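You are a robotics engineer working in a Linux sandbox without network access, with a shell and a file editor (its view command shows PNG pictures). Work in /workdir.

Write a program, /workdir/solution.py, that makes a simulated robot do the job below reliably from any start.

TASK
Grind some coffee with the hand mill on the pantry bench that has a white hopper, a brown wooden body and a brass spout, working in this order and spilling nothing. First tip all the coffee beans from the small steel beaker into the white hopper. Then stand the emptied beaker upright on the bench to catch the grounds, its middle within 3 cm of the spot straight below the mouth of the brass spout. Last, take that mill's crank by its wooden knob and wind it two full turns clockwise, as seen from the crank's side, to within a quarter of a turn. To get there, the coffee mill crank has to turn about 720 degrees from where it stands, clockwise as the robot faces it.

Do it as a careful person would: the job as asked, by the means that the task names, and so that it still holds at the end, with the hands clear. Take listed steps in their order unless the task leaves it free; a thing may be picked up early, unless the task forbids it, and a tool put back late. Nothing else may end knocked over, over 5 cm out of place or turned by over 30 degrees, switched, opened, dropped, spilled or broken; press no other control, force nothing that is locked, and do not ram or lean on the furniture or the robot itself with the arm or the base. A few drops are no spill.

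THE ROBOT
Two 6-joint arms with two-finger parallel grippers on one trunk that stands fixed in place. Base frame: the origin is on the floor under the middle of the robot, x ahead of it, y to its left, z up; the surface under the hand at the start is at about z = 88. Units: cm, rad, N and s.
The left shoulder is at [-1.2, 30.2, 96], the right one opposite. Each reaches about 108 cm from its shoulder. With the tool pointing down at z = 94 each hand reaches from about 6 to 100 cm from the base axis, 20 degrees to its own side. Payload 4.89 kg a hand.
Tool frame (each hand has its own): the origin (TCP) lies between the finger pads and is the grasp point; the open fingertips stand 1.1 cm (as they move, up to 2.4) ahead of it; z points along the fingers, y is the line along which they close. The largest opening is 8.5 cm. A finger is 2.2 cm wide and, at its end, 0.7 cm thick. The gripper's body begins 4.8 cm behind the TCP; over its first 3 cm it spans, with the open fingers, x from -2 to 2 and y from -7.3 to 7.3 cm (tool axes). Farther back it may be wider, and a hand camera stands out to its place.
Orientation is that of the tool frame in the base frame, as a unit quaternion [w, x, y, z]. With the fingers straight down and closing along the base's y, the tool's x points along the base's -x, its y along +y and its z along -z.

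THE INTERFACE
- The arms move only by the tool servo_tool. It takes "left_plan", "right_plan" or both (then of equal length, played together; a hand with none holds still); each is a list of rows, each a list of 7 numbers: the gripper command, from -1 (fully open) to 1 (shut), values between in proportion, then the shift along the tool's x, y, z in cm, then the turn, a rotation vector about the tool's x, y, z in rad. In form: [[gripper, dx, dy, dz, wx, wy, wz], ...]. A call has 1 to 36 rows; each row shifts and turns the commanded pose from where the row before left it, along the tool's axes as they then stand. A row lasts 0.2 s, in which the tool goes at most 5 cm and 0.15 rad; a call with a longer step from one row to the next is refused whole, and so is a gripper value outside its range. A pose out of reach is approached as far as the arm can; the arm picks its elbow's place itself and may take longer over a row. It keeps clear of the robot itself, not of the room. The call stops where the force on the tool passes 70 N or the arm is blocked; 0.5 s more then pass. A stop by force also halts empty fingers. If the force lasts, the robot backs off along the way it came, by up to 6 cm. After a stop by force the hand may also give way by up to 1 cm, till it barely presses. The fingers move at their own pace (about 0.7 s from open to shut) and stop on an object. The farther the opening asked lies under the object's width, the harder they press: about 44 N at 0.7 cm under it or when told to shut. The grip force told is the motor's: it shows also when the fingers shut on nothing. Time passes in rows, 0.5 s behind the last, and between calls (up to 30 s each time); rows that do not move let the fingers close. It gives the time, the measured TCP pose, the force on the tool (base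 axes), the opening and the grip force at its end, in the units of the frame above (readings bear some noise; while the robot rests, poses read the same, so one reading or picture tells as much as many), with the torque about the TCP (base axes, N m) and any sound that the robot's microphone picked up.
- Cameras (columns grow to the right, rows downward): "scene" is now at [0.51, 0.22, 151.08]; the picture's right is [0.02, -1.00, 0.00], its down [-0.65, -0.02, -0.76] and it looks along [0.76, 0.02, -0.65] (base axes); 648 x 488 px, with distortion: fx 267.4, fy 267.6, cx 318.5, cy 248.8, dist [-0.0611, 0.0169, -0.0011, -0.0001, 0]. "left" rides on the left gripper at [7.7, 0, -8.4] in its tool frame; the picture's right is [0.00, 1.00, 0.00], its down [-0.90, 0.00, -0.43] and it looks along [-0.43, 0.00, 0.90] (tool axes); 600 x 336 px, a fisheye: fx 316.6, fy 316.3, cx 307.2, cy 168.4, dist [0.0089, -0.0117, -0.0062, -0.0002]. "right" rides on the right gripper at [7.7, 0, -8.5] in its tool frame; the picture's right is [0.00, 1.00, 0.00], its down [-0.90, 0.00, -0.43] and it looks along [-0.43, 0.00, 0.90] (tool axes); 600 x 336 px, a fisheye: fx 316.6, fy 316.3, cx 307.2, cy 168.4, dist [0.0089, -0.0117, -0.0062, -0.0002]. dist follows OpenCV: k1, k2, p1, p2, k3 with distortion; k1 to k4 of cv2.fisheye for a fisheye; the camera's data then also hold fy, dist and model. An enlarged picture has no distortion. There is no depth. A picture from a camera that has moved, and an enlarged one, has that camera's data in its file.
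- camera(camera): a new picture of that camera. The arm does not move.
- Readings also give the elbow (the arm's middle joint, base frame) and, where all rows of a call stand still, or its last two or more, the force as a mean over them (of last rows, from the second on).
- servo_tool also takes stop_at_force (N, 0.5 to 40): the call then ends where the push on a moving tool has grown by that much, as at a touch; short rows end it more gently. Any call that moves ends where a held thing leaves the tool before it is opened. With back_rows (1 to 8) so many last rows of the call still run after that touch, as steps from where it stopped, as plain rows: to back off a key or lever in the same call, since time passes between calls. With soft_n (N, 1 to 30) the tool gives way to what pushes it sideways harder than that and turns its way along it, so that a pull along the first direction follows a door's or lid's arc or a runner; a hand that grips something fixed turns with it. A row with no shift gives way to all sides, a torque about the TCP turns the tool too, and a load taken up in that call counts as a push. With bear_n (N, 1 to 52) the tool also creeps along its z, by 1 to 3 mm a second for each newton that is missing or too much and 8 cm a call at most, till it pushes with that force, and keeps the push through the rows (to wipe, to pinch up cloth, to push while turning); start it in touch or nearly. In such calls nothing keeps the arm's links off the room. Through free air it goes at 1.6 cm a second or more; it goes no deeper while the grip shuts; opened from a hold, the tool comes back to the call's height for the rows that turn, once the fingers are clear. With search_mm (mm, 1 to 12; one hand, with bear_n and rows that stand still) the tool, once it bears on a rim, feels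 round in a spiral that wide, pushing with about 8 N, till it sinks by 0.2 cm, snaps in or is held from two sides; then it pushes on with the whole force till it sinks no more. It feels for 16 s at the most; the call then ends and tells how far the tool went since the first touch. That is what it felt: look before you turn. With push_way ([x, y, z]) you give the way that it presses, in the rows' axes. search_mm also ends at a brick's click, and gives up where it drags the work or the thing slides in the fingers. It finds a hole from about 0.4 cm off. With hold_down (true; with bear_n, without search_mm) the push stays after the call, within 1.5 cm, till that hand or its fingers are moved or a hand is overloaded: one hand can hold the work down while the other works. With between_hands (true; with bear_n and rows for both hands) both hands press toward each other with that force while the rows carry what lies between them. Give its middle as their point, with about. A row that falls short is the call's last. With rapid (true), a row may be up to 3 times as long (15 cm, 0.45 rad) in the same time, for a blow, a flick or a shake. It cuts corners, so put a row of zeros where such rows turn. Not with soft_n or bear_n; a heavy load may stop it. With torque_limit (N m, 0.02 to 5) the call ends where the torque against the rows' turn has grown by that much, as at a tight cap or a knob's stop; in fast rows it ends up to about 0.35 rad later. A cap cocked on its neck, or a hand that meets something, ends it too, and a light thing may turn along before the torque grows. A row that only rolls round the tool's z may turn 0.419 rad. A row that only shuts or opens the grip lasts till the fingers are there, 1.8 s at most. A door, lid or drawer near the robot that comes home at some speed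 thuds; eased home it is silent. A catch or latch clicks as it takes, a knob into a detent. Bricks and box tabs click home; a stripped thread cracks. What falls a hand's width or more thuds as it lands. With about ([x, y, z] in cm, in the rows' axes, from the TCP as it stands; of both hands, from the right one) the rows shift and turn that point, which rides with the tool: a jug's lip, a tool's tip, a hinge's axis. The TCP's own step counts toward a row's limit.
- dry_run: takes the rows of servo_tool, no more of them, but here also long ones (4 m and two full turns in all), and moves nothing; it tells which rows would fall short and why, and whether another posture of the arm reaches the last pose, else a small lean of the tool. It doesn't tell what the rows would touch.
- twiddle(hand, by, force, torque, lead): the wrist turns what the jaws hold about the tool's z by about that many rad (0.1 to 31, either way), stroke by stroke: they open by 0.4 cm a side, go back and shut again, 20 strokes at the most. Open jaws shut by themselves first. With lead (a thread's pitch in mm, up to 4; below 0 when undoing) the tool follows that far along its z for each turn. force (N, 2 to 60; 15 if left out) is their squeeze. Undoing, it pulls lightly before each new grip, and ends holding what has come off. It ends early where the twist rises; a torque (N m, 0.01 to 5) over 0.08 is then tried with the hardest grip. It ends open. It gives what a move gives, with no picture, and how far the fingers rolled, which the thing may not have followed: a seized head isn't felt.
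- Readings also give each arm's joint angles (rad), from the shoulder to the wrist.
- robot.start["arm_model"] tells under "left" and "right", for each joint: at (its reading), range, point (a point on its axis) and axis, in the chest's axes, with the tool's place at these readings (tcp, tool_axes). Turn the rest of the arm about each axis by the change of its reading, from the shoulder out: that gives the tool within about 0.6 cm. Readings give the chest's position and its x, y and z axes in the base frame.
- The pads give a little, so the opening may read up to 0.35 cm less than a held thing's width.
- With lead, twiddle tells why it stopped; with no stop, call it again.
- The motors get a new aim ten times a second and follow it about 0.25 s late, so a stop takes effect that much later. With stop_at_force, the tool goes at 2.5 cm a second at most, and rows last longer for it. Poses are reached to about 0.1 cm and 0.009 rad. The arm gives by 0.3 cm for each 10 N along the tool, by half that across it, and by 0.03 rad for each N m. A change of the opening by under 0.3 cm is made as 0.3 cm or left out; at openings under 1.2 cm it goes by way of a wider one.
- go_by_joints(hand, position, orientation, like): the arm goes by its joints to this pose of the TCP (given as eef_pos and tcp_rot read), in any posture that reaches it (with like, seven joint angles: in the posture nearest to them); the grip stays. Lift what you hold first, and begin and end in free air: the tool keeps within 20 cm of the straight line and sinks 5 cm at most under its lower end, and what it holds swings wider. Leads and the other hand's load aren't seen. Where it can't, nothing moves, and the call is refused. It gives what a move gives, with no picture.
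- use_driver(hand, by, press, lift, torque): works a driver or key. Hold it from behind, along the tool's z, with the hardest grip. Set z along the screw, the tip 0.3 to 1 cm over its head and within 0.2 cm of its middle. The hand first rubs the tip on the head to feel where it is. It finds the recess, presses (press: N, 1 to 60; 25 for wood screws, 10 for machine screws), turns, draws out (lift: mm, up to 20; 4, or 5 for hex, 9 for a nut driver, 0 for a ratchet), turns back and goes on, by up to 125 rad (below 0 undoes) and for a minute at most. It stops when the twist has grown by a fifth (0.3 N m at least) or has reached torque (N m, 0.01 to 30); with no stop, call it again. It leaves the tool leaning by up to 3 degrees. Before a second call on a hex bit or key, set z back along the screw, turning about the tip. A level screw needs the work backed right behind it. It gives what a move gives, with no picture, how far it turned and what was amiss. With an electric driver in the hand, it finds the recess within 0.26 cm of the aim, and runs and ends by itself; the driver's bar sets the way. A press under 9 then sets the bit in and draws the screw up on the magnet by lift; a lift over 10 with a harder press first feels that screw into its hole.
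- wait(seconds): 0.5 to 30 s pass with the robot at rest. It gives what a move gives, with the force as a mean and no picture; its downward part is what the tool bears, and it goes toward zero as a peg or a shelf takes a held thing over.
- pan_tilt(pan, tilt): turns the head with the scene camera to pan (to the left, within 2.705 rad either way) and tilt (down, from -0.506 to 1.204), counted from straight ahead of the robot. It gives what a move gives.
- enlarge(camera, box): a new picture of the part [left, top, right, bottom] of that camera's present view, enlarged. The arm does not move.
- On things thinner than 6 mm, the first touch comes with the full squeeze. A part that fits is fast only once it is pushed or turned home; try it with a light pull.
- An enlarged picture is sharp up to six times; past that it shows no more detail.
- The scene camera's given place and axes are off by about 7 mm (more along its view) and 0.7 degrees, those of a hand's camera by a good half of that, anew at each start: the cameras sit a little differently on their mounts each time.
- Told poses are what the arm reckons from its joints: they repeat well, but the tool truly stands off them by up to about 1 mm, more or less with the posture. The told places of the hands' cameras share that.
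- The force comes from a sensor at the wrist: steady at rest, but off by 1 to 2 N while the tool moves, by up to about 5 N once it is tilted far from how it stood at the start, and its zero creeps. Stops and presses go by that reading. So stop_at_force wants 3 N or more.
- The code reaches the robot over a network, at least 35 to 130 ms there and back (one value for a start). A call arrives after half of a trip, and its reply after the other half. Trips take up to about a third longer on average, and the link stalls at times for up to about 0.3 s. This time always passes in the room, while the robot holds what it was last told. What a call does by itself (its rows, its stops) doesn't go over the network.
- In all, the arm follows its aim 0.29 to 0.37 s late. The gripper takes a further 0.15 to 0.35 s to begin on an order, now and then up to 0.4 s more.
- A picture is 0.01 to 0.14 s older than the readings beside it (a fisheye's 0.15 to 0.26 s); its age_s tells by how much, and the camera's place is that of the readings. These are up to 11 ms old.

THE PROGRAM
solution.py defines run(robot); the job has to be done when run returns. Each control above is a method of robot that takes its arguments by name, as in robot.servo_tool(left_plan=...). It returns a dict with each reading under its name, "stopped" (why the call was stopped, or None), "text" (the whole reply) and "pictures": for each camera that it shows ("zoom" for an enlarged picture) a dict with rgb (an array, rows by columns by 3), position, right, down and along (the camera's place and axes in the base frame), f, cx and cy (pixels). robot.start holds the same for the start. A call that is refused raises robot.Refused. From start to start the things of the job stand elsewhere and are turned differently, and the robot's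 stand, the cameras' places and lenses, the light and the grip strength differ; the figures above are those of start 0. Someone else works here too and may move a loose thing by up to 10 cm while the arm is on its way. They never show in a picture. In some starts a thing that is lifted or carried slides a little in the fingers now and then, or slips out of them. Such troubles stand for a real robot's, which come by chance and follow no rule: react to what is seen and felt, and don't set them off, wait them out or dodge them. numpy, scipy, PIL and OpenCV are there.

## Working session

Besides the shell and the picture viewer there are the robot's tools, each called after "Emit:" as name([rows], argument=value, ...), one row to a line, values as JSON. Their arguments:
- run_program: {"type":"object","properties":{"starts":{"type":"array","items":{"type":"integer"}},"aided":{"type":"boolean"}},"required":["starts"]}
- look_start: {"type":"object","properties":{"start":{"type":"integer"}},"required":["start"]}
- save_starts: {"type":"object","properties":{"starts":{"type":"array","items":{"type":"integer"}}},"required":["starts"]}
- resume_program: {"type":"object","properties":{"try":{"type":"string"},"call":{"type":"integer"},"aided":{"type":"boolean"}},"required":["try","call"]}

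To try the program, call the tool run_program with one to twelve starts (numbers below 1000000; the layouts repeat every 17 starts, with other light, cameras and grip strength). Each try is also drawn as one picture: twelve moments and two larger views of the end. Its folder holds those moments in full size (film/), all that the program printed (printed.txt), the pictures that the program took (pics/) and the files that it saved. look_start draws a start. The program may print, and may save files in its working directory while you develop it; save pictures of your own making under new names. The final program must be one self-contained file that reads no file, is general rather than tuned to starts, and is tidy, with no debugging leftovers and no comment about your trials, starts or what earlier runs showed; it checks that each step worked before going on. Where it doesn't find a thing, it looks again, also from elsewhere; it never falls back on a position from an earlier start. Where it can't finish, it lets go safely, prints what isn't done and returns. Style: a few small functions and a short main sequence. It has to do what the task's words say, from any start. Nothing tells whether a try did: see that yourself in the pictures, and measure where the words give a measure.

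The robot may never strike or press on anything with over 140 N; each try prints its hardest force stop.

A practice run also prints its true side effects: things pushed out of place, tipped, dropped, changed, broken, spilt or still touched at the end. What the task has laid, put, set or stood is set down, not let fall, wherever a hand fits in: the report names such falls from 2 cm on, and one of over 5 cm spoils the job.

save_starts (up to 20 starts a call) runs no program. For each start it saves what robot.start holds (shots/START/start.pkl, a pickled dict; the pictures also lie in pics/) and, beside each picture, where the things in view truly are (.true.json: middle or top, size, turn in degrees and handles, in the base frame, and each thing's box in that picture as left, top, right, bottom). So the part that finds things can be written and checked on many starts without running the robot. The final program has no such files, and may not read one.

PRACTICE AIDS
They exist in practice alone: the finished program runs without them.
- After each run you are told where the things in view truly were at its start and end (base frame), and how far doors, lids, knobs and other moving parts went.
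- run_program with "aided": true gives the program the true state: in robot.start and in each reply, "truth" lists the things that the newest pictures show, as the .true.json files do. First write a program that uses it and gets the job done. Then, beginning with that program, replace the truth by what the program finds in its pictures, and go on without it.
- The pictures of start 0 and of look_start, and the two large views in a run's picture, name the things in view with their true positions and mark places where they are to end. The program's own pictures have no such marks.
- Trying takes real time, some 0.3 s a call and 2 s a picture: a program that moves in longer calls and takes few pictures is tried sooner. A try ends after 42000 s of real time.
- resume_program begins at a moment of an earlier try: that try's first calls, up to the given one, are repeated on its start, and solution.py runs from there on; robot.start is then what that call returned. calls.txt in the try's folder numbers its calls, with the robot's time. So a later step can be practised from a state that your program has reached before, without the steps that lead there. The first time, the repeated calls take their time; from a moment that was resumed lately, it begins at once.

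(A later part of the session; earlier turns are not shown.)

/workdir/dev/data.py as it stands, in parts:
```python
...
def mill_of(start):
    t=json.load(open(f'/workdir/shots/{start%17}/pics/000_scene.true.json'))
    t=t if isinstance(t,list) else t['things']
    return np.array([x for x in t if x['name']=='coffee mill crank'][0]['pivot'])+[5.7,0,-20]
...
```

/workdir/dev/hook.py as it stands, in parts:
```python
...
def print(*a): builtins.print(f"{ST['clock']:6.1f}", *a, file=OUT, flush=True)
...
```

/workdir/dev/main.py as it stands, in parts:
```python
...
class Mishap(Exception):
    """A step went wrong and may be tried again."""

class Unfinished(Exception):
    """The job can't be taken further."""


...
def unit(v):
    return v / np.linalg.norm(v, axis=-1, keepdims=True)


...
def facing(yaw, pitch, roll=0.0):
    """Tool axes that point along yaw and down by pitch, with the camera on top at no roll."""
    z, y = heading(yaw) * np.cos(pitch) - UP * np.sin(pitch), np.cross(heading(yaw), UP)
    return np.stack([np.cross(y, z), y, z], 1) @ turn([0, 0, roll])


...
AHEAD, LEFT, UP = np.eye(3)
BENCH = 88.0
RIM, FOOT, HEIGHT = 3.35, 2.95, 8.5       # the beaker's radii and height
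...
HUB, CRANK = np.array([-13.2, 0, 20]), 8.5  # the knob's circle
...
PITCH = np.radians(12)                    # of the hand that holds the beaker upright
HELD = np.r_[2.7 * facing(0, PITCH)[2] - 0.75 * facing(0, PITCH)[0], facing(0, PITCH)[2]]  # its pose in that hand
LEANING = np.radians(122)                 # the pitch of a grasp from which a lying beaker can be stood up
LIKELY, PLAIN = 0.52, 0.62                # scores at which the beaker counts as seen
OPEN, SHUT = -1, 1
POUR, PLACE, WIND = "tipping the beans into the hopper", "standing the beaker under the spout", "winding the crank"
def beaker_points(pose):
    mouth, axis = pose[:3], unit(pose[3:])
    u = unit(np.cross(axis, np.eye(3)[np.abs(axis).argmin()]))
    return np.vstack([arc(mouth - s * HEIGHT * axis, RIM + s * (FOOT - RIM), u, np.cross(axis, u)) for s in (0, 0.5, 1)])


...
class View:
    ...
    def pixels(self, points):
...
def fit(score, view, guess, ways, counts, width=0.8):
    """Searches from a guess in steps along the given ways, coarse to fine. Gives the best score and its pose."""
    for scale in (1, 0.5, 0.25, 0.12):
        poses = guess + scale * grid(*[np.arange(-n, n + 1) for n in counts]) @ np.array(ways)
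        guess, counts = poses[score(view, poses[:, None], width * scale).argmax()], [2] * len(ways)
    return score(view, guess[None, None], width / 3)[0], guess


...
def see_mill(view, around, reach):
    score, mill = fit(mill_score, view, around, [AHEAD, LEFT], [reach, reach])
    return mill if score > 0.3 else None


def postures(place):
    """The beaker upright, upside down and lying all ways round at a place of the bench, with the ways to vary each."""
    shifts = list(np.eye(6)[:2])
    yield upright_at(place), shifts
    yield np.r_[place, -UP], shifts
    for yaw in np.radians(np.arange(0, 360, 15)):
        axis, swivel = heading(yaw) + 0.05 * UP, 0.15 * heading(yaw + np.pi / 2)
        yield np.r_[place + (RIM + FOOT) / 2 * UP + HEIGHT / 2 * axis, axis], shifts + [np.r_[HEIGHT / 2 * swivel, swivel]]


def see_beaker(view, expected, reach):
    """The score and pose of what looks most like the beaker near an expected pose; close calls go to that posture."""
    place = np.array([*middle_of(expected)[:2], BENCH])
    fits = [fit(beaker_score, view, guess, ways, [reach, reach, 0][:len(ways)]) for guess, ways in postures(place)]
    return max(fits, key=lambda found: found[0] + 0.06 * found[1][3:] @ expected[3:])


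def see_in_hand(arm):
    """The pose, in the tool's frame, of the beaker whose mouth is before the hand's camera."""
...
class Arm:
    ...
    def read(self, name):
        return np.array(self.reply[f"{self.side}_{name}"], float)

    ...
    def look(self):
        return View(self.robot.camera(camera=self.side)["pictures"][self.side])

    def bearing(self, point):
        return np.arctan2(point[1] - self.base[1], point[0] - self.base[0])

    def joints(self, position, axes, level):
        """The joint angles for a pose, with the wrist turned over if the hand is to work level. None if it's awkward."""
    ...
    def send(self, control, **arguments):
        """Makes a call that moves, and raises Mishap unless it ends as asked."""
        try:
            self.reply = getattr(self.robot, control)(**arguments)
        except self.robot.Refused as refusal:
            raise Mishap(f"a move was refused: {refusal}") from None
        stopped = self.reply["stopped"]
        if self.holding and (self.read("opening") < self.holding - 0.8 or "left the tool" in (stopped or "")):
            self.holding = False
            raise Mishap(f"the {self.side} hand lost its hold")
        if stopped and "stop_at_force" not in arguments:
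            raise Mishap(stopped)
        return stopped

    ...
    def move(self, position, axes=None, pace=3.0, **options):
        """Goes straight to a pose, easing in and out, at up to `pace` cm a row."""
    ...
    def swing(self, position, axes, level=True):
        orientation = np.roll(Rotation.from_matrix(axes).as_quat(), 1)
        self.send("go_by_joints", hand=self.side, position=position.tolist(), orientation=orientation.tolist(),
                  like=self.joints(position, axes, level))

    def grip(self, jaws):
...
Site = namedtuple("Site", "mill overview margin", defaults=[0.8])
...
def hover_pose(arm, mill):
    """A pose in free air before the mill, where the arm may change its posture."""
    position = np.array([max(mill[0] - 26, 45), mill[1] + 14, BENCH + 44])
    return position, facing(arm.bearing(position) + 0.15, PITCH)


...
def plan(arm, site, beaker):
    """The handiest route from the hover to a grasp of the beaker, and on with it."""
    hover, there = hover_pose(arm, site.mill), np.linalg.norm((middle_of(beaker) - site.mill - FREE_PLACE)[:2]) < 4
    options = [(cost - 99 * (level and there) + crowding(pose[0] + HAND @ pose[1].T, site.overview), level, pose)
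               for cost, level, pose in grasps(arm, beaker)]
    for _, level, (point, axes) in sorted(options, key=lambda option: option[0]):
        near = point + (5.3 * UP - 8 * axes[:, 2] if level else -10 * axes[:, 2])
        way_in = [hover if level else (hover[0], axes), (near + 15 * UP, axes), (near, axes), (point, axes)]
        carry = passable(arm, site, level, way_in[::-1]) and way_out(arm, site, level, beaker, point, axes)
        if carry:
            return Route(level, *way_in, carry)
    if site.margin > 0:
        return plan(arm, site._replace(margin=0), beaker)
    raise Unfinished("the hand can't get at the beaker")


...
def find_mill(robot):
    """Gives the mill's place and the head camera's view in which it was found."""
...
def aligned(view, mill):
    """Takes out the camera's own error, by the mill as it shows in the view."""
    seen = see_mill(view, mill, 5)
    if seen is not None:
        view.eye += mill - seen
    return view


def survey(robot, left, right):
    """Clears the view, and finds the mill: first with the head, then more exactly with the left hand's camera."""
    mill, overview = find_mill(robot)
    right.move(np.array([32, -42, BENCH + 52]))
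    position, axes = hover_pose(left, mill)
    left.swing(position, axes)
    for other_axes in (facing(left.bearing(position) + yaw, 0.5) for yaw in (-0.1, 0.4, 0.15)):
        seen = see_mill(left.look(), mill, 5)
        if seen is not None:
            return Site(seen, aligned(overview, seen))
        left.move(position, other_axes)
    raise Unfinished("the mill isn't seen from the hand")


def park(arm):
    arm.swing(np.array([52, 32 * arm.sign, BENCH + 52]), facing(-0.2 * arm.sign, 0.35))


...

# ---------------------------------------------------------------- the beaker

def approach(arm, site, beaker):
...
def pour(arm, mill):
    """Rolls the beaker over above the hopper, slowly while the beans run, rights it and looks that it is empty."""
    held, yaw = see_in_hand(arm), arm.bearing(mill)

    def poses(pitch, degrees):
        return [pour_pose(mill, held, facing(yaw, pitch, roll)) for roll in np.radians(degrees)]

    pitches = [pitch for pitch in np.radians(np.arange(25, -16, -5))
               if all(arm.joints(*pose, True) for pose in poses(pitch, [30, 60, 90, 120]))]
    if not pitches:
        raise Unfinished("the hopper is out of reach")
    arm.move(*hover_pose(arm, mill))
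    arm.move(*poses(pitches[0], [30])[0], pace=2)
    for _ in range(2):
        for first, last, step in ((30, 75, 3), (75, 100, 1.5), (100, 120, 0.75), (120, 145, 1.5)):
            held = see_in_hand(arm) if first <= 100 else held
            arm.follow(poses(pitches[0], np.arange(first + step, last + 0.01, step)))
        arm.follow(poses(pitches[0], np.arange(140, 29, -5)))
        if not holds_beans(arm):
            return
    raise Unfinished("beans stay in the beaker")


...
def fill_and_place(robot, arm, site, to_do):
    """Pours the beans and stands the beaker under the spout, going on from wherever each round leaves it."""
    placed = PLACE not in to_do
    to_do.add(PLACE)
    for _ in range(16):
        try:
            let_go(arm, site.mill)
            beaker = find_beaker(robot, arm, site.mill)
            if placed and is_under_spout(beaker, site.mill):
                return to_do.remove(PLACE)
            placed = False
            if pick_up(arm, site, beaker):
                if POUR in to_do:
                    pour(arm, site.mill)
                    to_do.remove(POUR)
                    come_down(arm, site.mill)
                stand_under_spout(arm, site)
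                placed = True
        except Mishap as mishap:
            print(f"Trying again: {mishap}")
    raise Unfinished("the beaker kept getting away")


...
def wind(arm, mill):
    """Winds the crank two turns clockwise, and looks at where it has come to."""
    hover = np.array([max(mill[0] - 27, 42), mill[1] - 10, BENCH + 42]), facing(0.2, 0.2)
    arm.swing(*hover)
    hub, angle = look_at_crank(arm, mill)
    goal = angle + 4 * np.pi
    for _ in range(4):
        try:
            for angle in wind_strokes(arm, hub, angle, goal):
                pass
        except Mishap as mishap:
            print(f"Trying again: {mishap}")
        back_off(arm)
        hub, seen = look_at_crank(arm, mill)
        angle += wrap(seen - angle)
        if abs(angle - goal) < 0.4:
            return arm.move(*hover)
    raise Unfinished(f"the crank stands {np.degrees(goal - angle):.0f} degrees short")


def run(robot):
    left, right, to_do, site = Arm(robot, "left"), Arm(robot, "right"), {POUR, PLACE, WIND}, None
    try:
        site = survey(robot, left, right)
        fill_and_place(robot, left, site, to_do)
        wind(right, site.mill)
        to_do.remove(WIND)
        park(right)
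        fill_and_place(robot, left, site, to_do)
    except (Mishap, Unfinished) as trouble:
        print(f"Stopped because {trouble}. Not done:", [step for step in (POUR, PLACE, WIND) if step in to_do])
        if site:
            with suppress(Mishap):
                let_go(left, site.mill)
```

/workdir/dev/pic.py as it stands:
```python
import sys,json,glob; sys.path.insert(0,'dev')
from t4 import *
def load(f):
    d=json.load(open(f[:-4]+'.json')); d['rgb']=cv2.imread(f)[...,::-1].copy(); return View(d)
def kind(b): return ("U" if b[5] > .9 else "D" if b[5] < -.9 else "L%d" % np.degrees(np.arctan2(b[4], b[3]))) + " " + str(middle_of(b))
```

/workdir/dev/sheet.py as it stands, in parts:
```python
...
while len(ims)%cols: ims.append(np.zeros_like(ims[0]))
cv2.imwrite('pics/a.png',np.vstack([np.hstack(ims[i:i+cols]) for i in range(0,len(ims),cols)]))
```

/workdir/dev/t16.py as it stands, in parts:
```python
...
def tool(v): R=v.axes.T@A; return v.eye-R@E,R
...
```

```bash
cd /workdir && cat > dev/t17.py <<'EOF'
from t16 import *
ims=[]
for a in sys.argv[1:]:
    run,idx=a.split(':'); F=sorted(glob.glob('runs/'+run+'/pics/*left.png'))
    for i in map(int,idx.split(',')):
        f=F[i]; v=load(f); position,axes=tool(v); x,y,z=axes.T
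        ways = [np.r_[0.25 * x, 0, 0, 0], np.r_[0.25 * y, 0, 0, 0], np.r_[0.25 * z, 0, 0, 0], np.r_[0, 0, 0, 0.07 * z]]
        sc,pose=fit(mouth_score, v, np.r_[position + axes @ HELD[:3], axes @ HELD[3:]], ways, [9, 2, 6, 3], 0.15)
        im=cv2.imread(f)
        for r,c in v.pixels(beaker_points(pose)[:29]).T: cv2.circle(im,(int(c),int(r)),1,(0,255,0),-1)
        h=np.r_[(pose[:3]-position)@axes,unit(pose[3:])@axes]
        cv2.putText(im,f'{f[9:-9]} {sc:.2f} {(h-HELD).round(1)}',(3,18),0,.55,(255,0,0),2); ims.append(cv2.resize(im,(420,235),interpolation=cv2.INTER_AREA))
while len(ims)%3: ims.append(ims[0]*0)
cv2.imwrite('pics/a.png',np.vstack([np.hstack(ims[i:i+3]) for i in range(0,len(ims),3)]))
EOF
python dev/t17.py 018_start25:3,4,5,6,7,8 018_start17:4,7,8
```

```text
(no output)
```

View /workdir/pics/a.png

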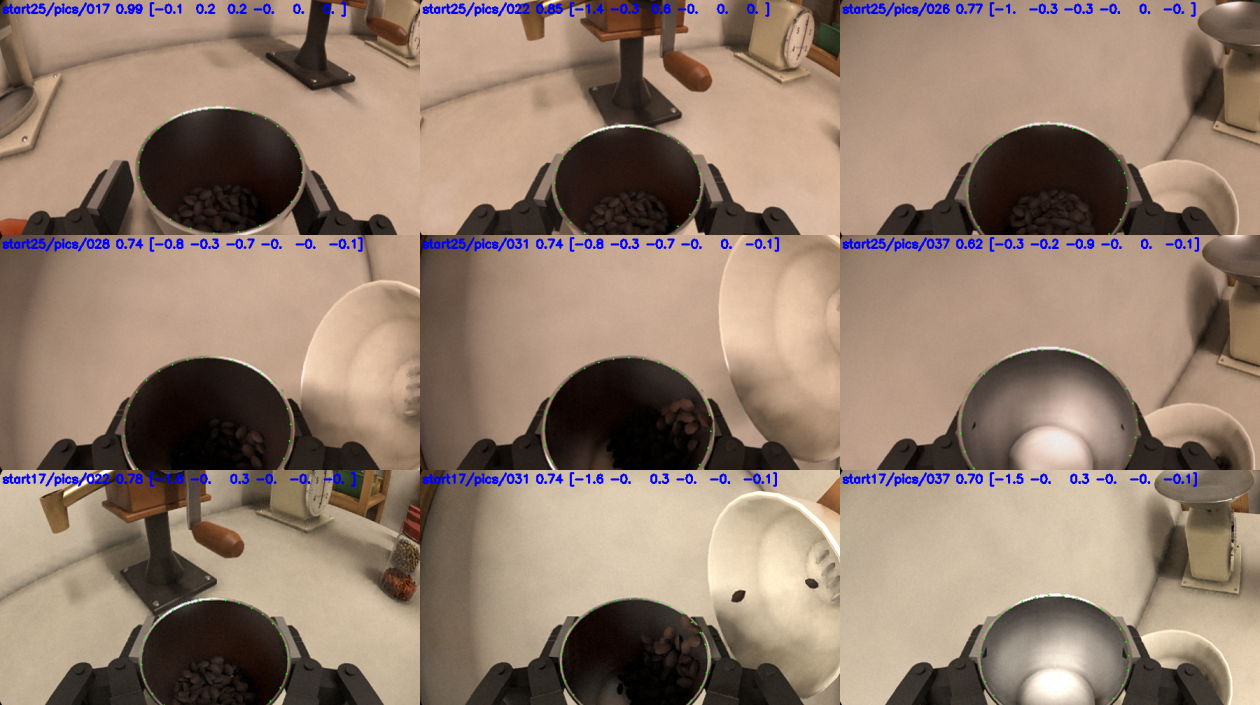

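```bash
cd /workdir && cat > dev/t18.py <<'EOF'
from t16 import *
S=[]
for run in sorted(glob.glob('runs/01[78]_*')):
    F=sorted(glob.glob(run+'/pics/*.png'))
    for i,f in enumerate(F[3:],3):
        if f.endswith('left.png') and not F[i-1].endswith('left.png') or f.endswith('right.png'):
            v=load(f); position,axes=tool(v); x,y,z=axes.T
            ways = [np.r_[0.25 * x, 0, 0, 0], np.r_[0.25 * y, 0, 0, 0], np.r_[0.25 * z, 0, 0, 0], np.r_[0, 0, 0, 0.07 * z]]
            S.append(fit(mouth_score, v, np.r_[position + axes @ HELD[:3], axes @ HELD[3:]], ways, [9, 2, 6, 3], 0.15)[0])
print(len(S),np.sort(S)[::-1][:12])
EOF
python dev/t18.py; grep -n "def approach" -A20 dev/main.py; grep -n "def look_at_crank" -A12 dev/main.py
```

```text
90 [0.45 0.44 0.4  0.4  0.39 0.38 0.38 0.38 0.38 0.38 0.37 0.37]
533:def approach(arm, site, beaker):
534-    """Brings the open fingers before the beaker, following it if it is seen elsewhere. Gives the route to take it."""
535-    route = plan(arm, site, beaker)
536-    for _ in range(3):
537-        arm.swing(*route.hover, route.level)
538-        arm.move(*route.high)
539-        arm.move(*route.near)
540-        score, beaker = see_beaker(arm.look(), beaker, 12)
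541-        if score < LIKELY:
542-            break
543-        last, route = route, plan(arm, site, beaker)
544-        shift, angle = distance(last.near, route.near)
545-        if last.level == route.level and shift < 6 and angle < 0.6:
546-            arm.move(*route.near)
547-            return route
548-        arm.move(*last.high)
549-        arm.move(*last.hover)
550-    raise Mishap("the beaker isn't where it was seen")
551-
552-
553-def pick_up(arm, site, beaker):
662:def look_at_crank(arm, mill):
663-    """Gives the hub's place and the crank's angle, as seen from before the mill."""
664-    arm.move(mill + HUB - 12 * AHEAD + 4 * UP, facing(0, 0))
665-    view = arm.look()
666-    seen = see_mill(view, mill, 3)
667-    hub = (mill if seen is None else (mill + 2 * seen) / 3) + HUB
668-    score, pose = fit(knob_score, view, np.r_[hub, 0], [[0, 0, 0, 0.05]], [63])
669-    if score < 0.3:
670-        raise Mishap("the knob isn't seen")
671-    return hub, pose[3]
672-
673-
674-def wind_strokes(arm, hub, angle, goal):
```

```bash
cd /workdir && cp dev/main.py dev/main_v4.py && python - <<'EOF'
s=open('dev/main.py').read()
def rep(a,b):
    global s
    assert s.count(a)==1,(a,s.count(a))
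    s=s.replace(a,b)
rep('''LIKELY, PLAIN = 0.52, 0.62                # scores at which the beaker counts as seen''',
    '''FAINT, LIKELY, PLAIN = 0.35, 0.52, 0.62   # scores at which the beaker counts as seen''')
rep('''class Unfinished(Exception):''','''class Refusal(Mishap):
    """The robot declined a move, and nothing has moved."""


class Unfinished(Exception):''')
rep('''raise Mishap(f"a move was refused: {refusal}") from None''','''raise Refusal(f"a move was refused: {refusal}") from None''')
rep('''        orientation = np.roll(Rotation.from_matrix(axes).as_quat(), 1)
        self.send("go_by_joints", hand=self.side, position=position.tolist(), orientation=orientation.tolist(),
                  like=self.joints(position, axes, level))
''','''        """Goes by the joints to a pose in free air; where no way is found, asks again for one a little higher."""
        goal = dict(hand=self.side, orientation=np.roll(Rotation.from_matrix(axes).as_quat(), 1).tolist(),
                    like=self.joints(position, axes, level))
        for rise in range(6):
            with suppress(Refusal):
                return self.send("go_by_joints", position=(position + rise * UP).tolist(), **goal)
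        raise Mishap(f"the {self.side} arm finds no way to its next posture")
''')
rep('''# ---------------------------------------------------------------- the beaker
''','''def confirm_beaker(arm, expected):
    """Looks at the beaker from close by, if need be again from higher up. A faint sighting must match the expected."""
    for rise in (0, 4):
        if rise:
            arm.move(arm.pose()[0] + rise * UP)
        score, beaker = see_beaker(arm.look(), expected, 12)
        if score > (FAINT if np.linalg.norm((beaker - expected) * [1, 1, 1, 8, 8, 8]) < 2.5 else LIKELY):
            return beaker
    raise Mishap("the beaker isn't where it was seen")


# ---------------------------------------------------------------- the beaker
''')
rep('''        score, beaker = see_beaker(arm.look(), beaker, 12)
        if score < LIKELY:
            break
        last,''','''        beaker = confirm_beaker(arm, beaker)
        last,''')
rep('''        arm.move(*last.hover)
    raise Mishap("the beaker isn't where it was seen")''','''        arm.move(*last.hover)
    raise Mishap("the beaker shows elsewhere at each look")''')
rep('''            held = see_in_hand(arm) if first <= 100 else held
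''','''            with suppress(Mishap):
                held = see_in_hand(arm) if first <= 100 else held
''')
rep('''    """Gives the hub's place and the crank's angle, as seen from before the mill."""
    arm.move(mill + HUB - 12 * AHEAD + 4 * UP, facing(0, 0))
    view = arm.look()
    seen = see_mill(view, mill, 3)
    hub = (mill if seen is None else (mill + 2 * seen) / 3) + HUB
    score, pose = fit(knob_score, view, np.r_[hub, 0], [[0, 0, 0, 0.05]], [63])
    if score < 0.3:
        raise Mishap("the knob isn't seen")
    return hub, pose[3]
''','''    """Gives the hub's place and the crank's angle, as seen from one place or another before the mill."""
    for offset in ([-12, 0, 4], [-14, -5, 2], [-14, 5, 2]):
        arm.move(mill + HUB + offset, facing(0, 0))
        view = arm.look()
        seen = see_mill(view, mill, 3)
        hub = (mill if seen is None else (mill + 2 * seen) / 3) + HUB
        score, pose = fit(knob_score, view, np.r_[hub, 0], [[0, 0, 0, 0.05]], [63])
        if score > 0.3:
            return hub, pose[3]
    raise Unfinished("the knob isn't seen")
''')
rep('''    for other_axes in (facing(left.bearing(position) + yaw, 0.5) for yaw in (-0.1, 0.4, 0.15)):
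        seen = see_mill(left.look(), mill, 5)
        if seen is not None:
            return Site(seen, aligned(overview, seen))
        left.move(position, other_axes)
''','''    for yaw, pitch in ((0.15, PITCH), (0.15, 0.6), (-0.1, 0.5)):
        left.move(position, facing(left.bearing(position) + yaw, pitch))
        seen = see_mill(left.look(), mill, 5)
        if seen is not None:
            return Site(seen, aligned(overview, seen))
''')
rep('''    for rise in (0, 4):
        if rise:
            arm.move(arm.pose()[0] + rise * UP)
        score, beaker = see_beaker(arm.look(), expected, 12)
        if score > (FAINT if np.linalg.norm((beaker - expected) * [1, 1, 1, 8, 8, 8]) < 2.5 else LIKELY):
            return beaker
''','''    for _ in range(2):
        score, beaker = see_beaker(arm.look(), expected, 12)
        if score > (FAINT if np.linalg.norm((beaker - expected) * [1, 1, 1, 8, 8, 8]) < 2.5 else LIKELY):
            return beaker
        arm.move(arm.pose()[0] + 4 * UP)
''')
rep('''print(f"Stopped because {trouble}. Not done:", [step for step in (POUR, PLACE, WIND) if step in to_do])''',
    '''print(f"Stopped: {trouble}. Not done:", ", ".join(step for step in (POUR, PLACE, WIND) if step in to_do))''')
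open('dev/main.py','w').write(s)
EOF
cat > dev/exp2.py <<'EOF'


# practice: the fallback viewpoints
def run(robot):
    np.set_printoptions(precision=2, suppress=True, linewidth=200)
    left, right = Arm(robot, "left"), Arm(robot, "right")
    mill, overview = find_mill(robot); print("head", mill)
    right.move(np.array([32, -42, BENCH + 52]))
    position, axes = hover_pose(left, mill); left.swing(position, axes)
    for yaw, pitch in ((0.15, PITCH), (0.15, 0.6), (-0.1, 0.5)):
        left.move(position, facing(left.bearing(position) + yaw, pitch))
        s, m = fit(mill_score, left.look(), mill, [AHEAD, LEFT], [5, 5]); print(f"hand {s:.2f}", m[:2])
    park(left)
    right.swing(np.array([max(mill[0] - 27, 42), mill[1] - 10, BENCH + 42]), facing(0.2, 0.2))
    for offset in ([-12, 0, 4], [-14, -5, 2], [-14, 5, 2]):
        right.move(mill + HUB + offset, facing(0, 0)); view = right.look()
        s, seen = fit(mill_score, view, mill, [AHEAD, LEFT], [3, 3]); hub = (mill + 2 * seen) / 3 + HUB
        score, pose = fit(knob_score, view, np.r_[hub, 0], [[0, 0, 0, 0.05]], [63]); print(f"crank {s:.2f}", seen[:2], f"{score:.2f} {np.degrees(pose[3]):.0f}")
EOF
cat dev/main.py dev/exp2.py > solution.py
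```

```text
(no output)
```

Emit:
run_program(starts=[10,0,5], aided=true)

```text
start 10: the program ran to its end; ended at 24 s after 16 calls; force stops 0; side effects: none; picture: runs/022_start10/film.png
truly, at the start (base frame, cm): beaker of coffee beans middle [30.2, 5.8, 92.3], turned 149.0 degrees; coffee mill middle [60.0, -5.8, 104.0], turned -90.0 degrees; coffee mill spout top [60.0, 2.7, 88.0], turned -90.0 degrees; coffee mill crank middle [49.3, -10.0, 102.2], turned to 0.0 degrees (shut 0.0, open 360.0); burger press lever middle [66.0, 35.1, 123.0], turned to 0.0 degrees (shut 0.0, open 100.0)
truly, at the end (base frame, cm): beaker of coffee beans middle [30.2, 5.8, 92.3], turned 149.0 degrees; coffee mill middle [60.0, -5.8, 104.0], turned -90.0 degrees; coffee mill spout top [60.0, 2.7, 88.0], turned -90.0 degrees; coffee mill crank middle [49.3, -10.0, 102.2], turned to 0.0 degrees (shut 0.0, open 360.0); burger press lever middle [66.0, 35.1, 123.0], turned to 0.0 degrees (shut 0.0, open 100.0); lid middle [30.0, -40.0, 100.4], turned -90.0 degrees; burger press ram middle [63.0, 40.0, 104.5], slid to 0.0 (shut 0.0, open 8.5); screw jar of lentils middle [30.0, -40.0, 94.4], turned -90.0 degrees; small clay dish middle [32.0, 27.0, 89.8], turned 90.0 degrees
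truly, parts that move: coffee mill crank turns from 0 (shut) to 360 (open) degrees: 0 at the start, 0 to 0 on the way, 0 at the end; burger press lever turns from 0 (shut) to 100 (open) degrees: 0 at the start, 0 to 0 on the way, 0 at the end; scale pan slides from -1 (shut) to 21 (open) mm: 0 at the start, 0 to 0 on the way, 0 at the end; burger press ram slides from 0 (shut) to 85 (open) mm: 0 at the start, 0 to 0 on the way, 0 at the end
head [ 60.88 -10.37  88.  ]
hand 0.32 [60.13 -9.49]
hand 0.36 [60.01 -9.5 ]
hand 0.36 [60.13 -9.62]
crank 0.63 [59.63 -9.62] 0.58 -2
crank 0.61 [59.76 -9.62] 0.68 -2
crank 0.64 [59.76 -9.62] 0.63 -3

start 0: the program ran to its end; ended at 23 s after 16 calls; force stops 0; side effects: none; picture: runs/022_start0/film.png
truly, at the start (base frame, cm): beaker of coffee beans middle [30.6, 12.5, 92.3], turned -118.0 degrees; coffee mill middle [65.0, -10.8, 104.0], turned -90.0 degrees; coffee mill spout top [65.0, -2.3, 88.0], turned -90.0 degrees; coffee mill crank middle [54.3, -15.0, 102.2], turned to 0.0 degrees (shut 0.0, open 360.0)
truly, at the end (base frame, cm): beaker of coffee beans middle [30.6, 12.5, 92.3], turned -118.0 degrees; coffee mill middle [65.0, -10.8, 104.0], turned -90.0 degrees; coffee mill spout top [65.0, -2.3, 88.0], turned -90.0 degrees; coffee mill crank middle [54.3, -15.0, 102.2], turned to 0.0 degrees (shut 0.0, open 360.0); burger press lever middle [71.0, 30.2, 123.0], turned to 0.0 degrees (shut 0.0, open 100.0); lid middle [35.0, -45.0, 100.4], turned -90.0 degrees; burger press ram middle [68.0, 35.0, 104.5], slid to 0.0 (shut 0.0, open 8.5); screw jar of lentils middle [35.0, -45.0, 94.4], turned -90.0 degrees; small clay dish middle [37.0, 27.6, 89.8], turned 90.0 degrees
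truly, parts that move: coffee mill crank turns from 0 (shut) to 360 (open) degrees: 0 at the start, 0 to 0 on the way, 0 at the end; burger press lever turns from 0 (shut) to 100 (open) degrees: 0 at the start, 0 to 0 on the way, 0 at the end; burger press ram slides from 0 (shut) to 85 (open) mm: 0 at the start, 0 to 0 on the way, 0 at the end
head [ 65.   -14.63  88.  ]
hand 0.42 [ 64.87 -14.63]
hand 0.37 [ 65.   -14.88]
hand 0.38 [ 65.   -14.75]
crank 0.63 [ 65.87 -14.88] 0.55 -5
crank 0.58 [ 65.87 -14.76] 0.66 -4
crank 0.58 [ 65.88 -14.88] 0.61 2

start 5: the program ran to its end; ended at 26 s after 16 calls; force stops 0; side effects: none; picture: runs/022_start5/film.png
truly, at the start (base frame, cm): beaker of coffee beans middle [51.6, 14.2, 92.3], turned -72.0 degrees; coffee mill middle [80.0, 4.2, 104.0], turned -90.0 degrees; coffee mill spout top [80.0, 12.7, 88.0], turned -90.0 degrees; coffee mill crank middle [69.3, 0.0, 102.2], turned to 0.0 degrees (shut 0.0, open 360.0)
truly, at the end (base frame, cm): beaker of coffee beans middle [51.6, 14.2, 92.3], turned -72.0 degrees; coffee mill middle [80.0, 4.2, 104.0], turned -90.0 degrees; coffee mill spout top [80.0, 12.7, 88.0], turned -90.0 degrees; coffee mill crank middle [69.3, 0.0, 102.2], turned to 0.0 degrees (shut 0.0, open 360.0); lid middle [50.0, -30.0, 100.4], turned -90.0 degrees; burger press lever middle [86.0, 45.2, 123.0], turned to 0.0 degrees (shut 0.0, open 100.0); screw jar of lentils middle [50.0, -30.0, 94.4], turned -90.0 degrees; small clay dish middle [62.6, 40.0, 89.8], turned 90.0 degrees
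truly, parts that move: coffee mill crank turns from 0 (shut) to 360 (open) degrees: 0 at the start, 0 to 0 on the way, 0 at the end; burger press lever turns from 0 (shut) to 100 (open) degrees: 0 at the start, 0 to 0 on the way, 0 at the end
head [80.87  1.62 88.  ]
hand 0.44 [80.49  0.  ]
hand 0.44 [80.5  -0.01]
hand 0.44 [80.49  0.  ]
crank 0.63 [80.    0.37] 0.56 -6
crank 0.64 [80.12  0.37] 0.66 -7
crank 0.60 [80.12  0.37] 0.59 0
```

```bash
cd /workdir && cat > dev/t19.py <<'EOF'
from pic import *
S=[];H=[];W=[]
for run in sorted(glob.glob('runs/01[78]_*')+glob.glob('runs/022_*')):
    s=int(run.split('start')[1]); m=mill_of(s%17); L=sorted(glob.glob(run+'/pics/*left.png'))
    if len(L)<2: continue
    v=load(L[1]); h=load(run+'/pics/000_scene.png')
    for d in ([12,0],[-12,0],[0,12],[0,-12],[10,10],[-10,-10],[10,-10],[-10,10],[0,45],[0,-45]):
        S.append(fit(mill_score,v,m+[*d,0],[AHEAD,LEFT],[5,5])[0])
    W.append(max(fit(mill_score,h,m+[0,y,0],[AHEAD,LEFT],[40,30])[0] for y in (-40,40)))
print(np.sort(S)[::-1][:10],np.sort(W)[::-1][:10])
EOF
python dev/t19.py
```

```text
[0.15 0.14 0.13 0.12 0.11 0.11 0.11 0.11 0.11 0.11] [0.16 0.15 0.14 0.13 0.13 0.13 0.13 0.13 0.13 0.13]
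```

```bash
cd /workdir && python - <<'EOF'
s=open('dev/main.py').read()
def rep(a,b):
    global s
    assert s.count(a)==1,(a,s.count(a))
    s=s.replace(a,b)
rep('return mill if score > 0.3 else None','return mill if score > 0.24 else None')
rep('''                return to_do.remove(PLACE)
''','''                to_do.remove(PLACE)
                return
''')
rep('''            return arm.move(*hover)
''','''            arm.move(*hover)
            return
''')
rep('''    fits = [fit(beaker_score, view, guess, ways, [reach, reach, 0][:len(ways)]) for guess, ways in postures(place)]
''','''    fits = [fit(beaker_score, view, guess, ways, [reach, reach, 0][:len(ways)]) for guess, ways in postures(place)]
''')
rep('''        yield np.r_[place + (RIM + FOOT) / 2 * UP + HEIGHT / 2 * axis, axis], shifts + [np.r_[HEIGHT / 2 * swivel, swivel]]
''','''        mouth = place + (RIM + FOOT) / 2 * UP + HEIGHT / 2 * axis
        yield np.r_[mouth, axis], shifts + [np.r_[HEIGHT / 2 * swivel, swivel]]
''')
rep('''    """The handiest route from the hover to a grasp of the beaker, and on with it."""''',
    '''    """The handiest route from the hover to a grasp of the beaker and on with it, close by the mill if need be."""''')
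rep('''def run(robot):
    left, right, to_do, site = Arm(robot, "left"), Arm(robot, "right"), {POUR, PLACE, WIND}, None
''','''# ---------------------------------------------------------------- the job

def run(robot):
    left, right = Arm(robot, "left"), Arm(robot, "right")
    to_do, site = {POUR, PLACE, WIND}, None
''')
rep('''        park(right)
        fill_and_place(robot, left, site, to_do)
''','''        park(right)
        fill_and_place(robot, left, site, to_do)  # a last look that the beaker still stands there
''')
open('dev/main.py','w').write(s)
EOF
awk 'length>121{print FILENAME": "FNR": "length}' dev/main.py; wc -l dev/main.py; python - <<'EOF'
import ast,re
s=open('/workdir/dev/main.py').read(); t=ast.parse(s)
names={n.name for n in ast.walk(t) if isinstance(n,(ast.FunctionDef,ast.ClassDef))}|{n.id for b in t.body if isinstance(b,ast.Assign) for n in ast.walk(b.targets[0]) if isinstance(n,ast.Name)}
print('unused',[n for n in names if len(re.findall(r'\b'+n+r'\b',s))<2])
EOF
cp dev/main.py solution.py; sed -n '/^def survey/,/^def park/p;/^def confirm_beaker/,/^def pour_pose/p' solution.py
```

```text
dev/main.py: 162: 122
757 dev/main.py
unused []
def survey(robot, left, right):
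    """Clears the view, and finds the mill: first with the head, then more exactly with the left hand's camera."""
    mill, overview = find_mill(robot)
    right.move(np.array([32, -42, BENCH + 52]))
    position, axes = hover_pose(left, mill)
    left.swing(position, axes)
    for yaw, pitch in ((0.15, PITCH), (0.15, 0.6), (-0.1, 0.5)):
        left.move(position, facing(left.bearing(position) + yaw, pitch))
        seen = see_mill(left.look(), mill, 5)
        if seen is not None:
            return Site(seen, aligned(overview, seen))
    raise Unfinished("the mill isn't seen from the hand")


def park(arm):
def confirm_beaker(arm, expected):
    """Looks at the beaker from close by, if need be again from higher up. A faint sighting must match the expected."""
    for _ in range(2):
        score, beaker = see_beaker(arm.look(), expected, 12)
        if score > (FAINT if np.linalg.norm((beaker - expected) * [1, 1, 1, 8, 8, 8]) < 2.5 else LIKELY):
            return beaker
        arm.move(arm.pose()[0] + 4 * UP)
    raise Mishap("the beaker isn't where it was seen")


# ---------------------------------------------------------------- the beaker

def approach(arm, site, beaker):
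    """Brings the open fingers before the beaker, following it if it is seen elsewhere. Gives the route to take it."""
    route = plan(arm, site, beaker)
    for _ in range(3):
        arm.swing(*route.hover, route.level)
        arm.move(*route.high)
        arm.move(*route.near)
        beaker = confirm_beaker(arm, beaker)
        last, route = route, plan(arm, site, beaker)
        shift, angle = distance(last.near, route.near)
        if last.level == route.level and shift < 6 and angle < 0.6:
            arm.move(*route.near)
            return route
        arm.move(*last.high)
        arm.move(*last.hover)
    raise Mishap("the beaker shows elsewhere at each look")


def pick_up(arm, site, beaker):
    """Takes the beaker to just over the free place. Tells whether it is in the level hand, ready for use."""
    route = approach(arm, site, beaker)
    arm.move(*route.grasp, pace=0.8, stop_at_force=10)
    if np.linalg.norm(arm.pose()[0] - route.grasp[0]) > 1.2:
        raise Mishap("the hand met something on its way to the beaker")
    if route.level and np.linalg.norm((see_in_hand(arm) - HELD)[:3]) > 1.5:
        raise Mishap("the beaker isn't between the fingers")
    arm.close_on(2 * RIM - 0.25)
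    for pose in route.carry:
        arm.move(*pose, pace=2)
    return route.level


def pour_pose(mill, held, axes):
```

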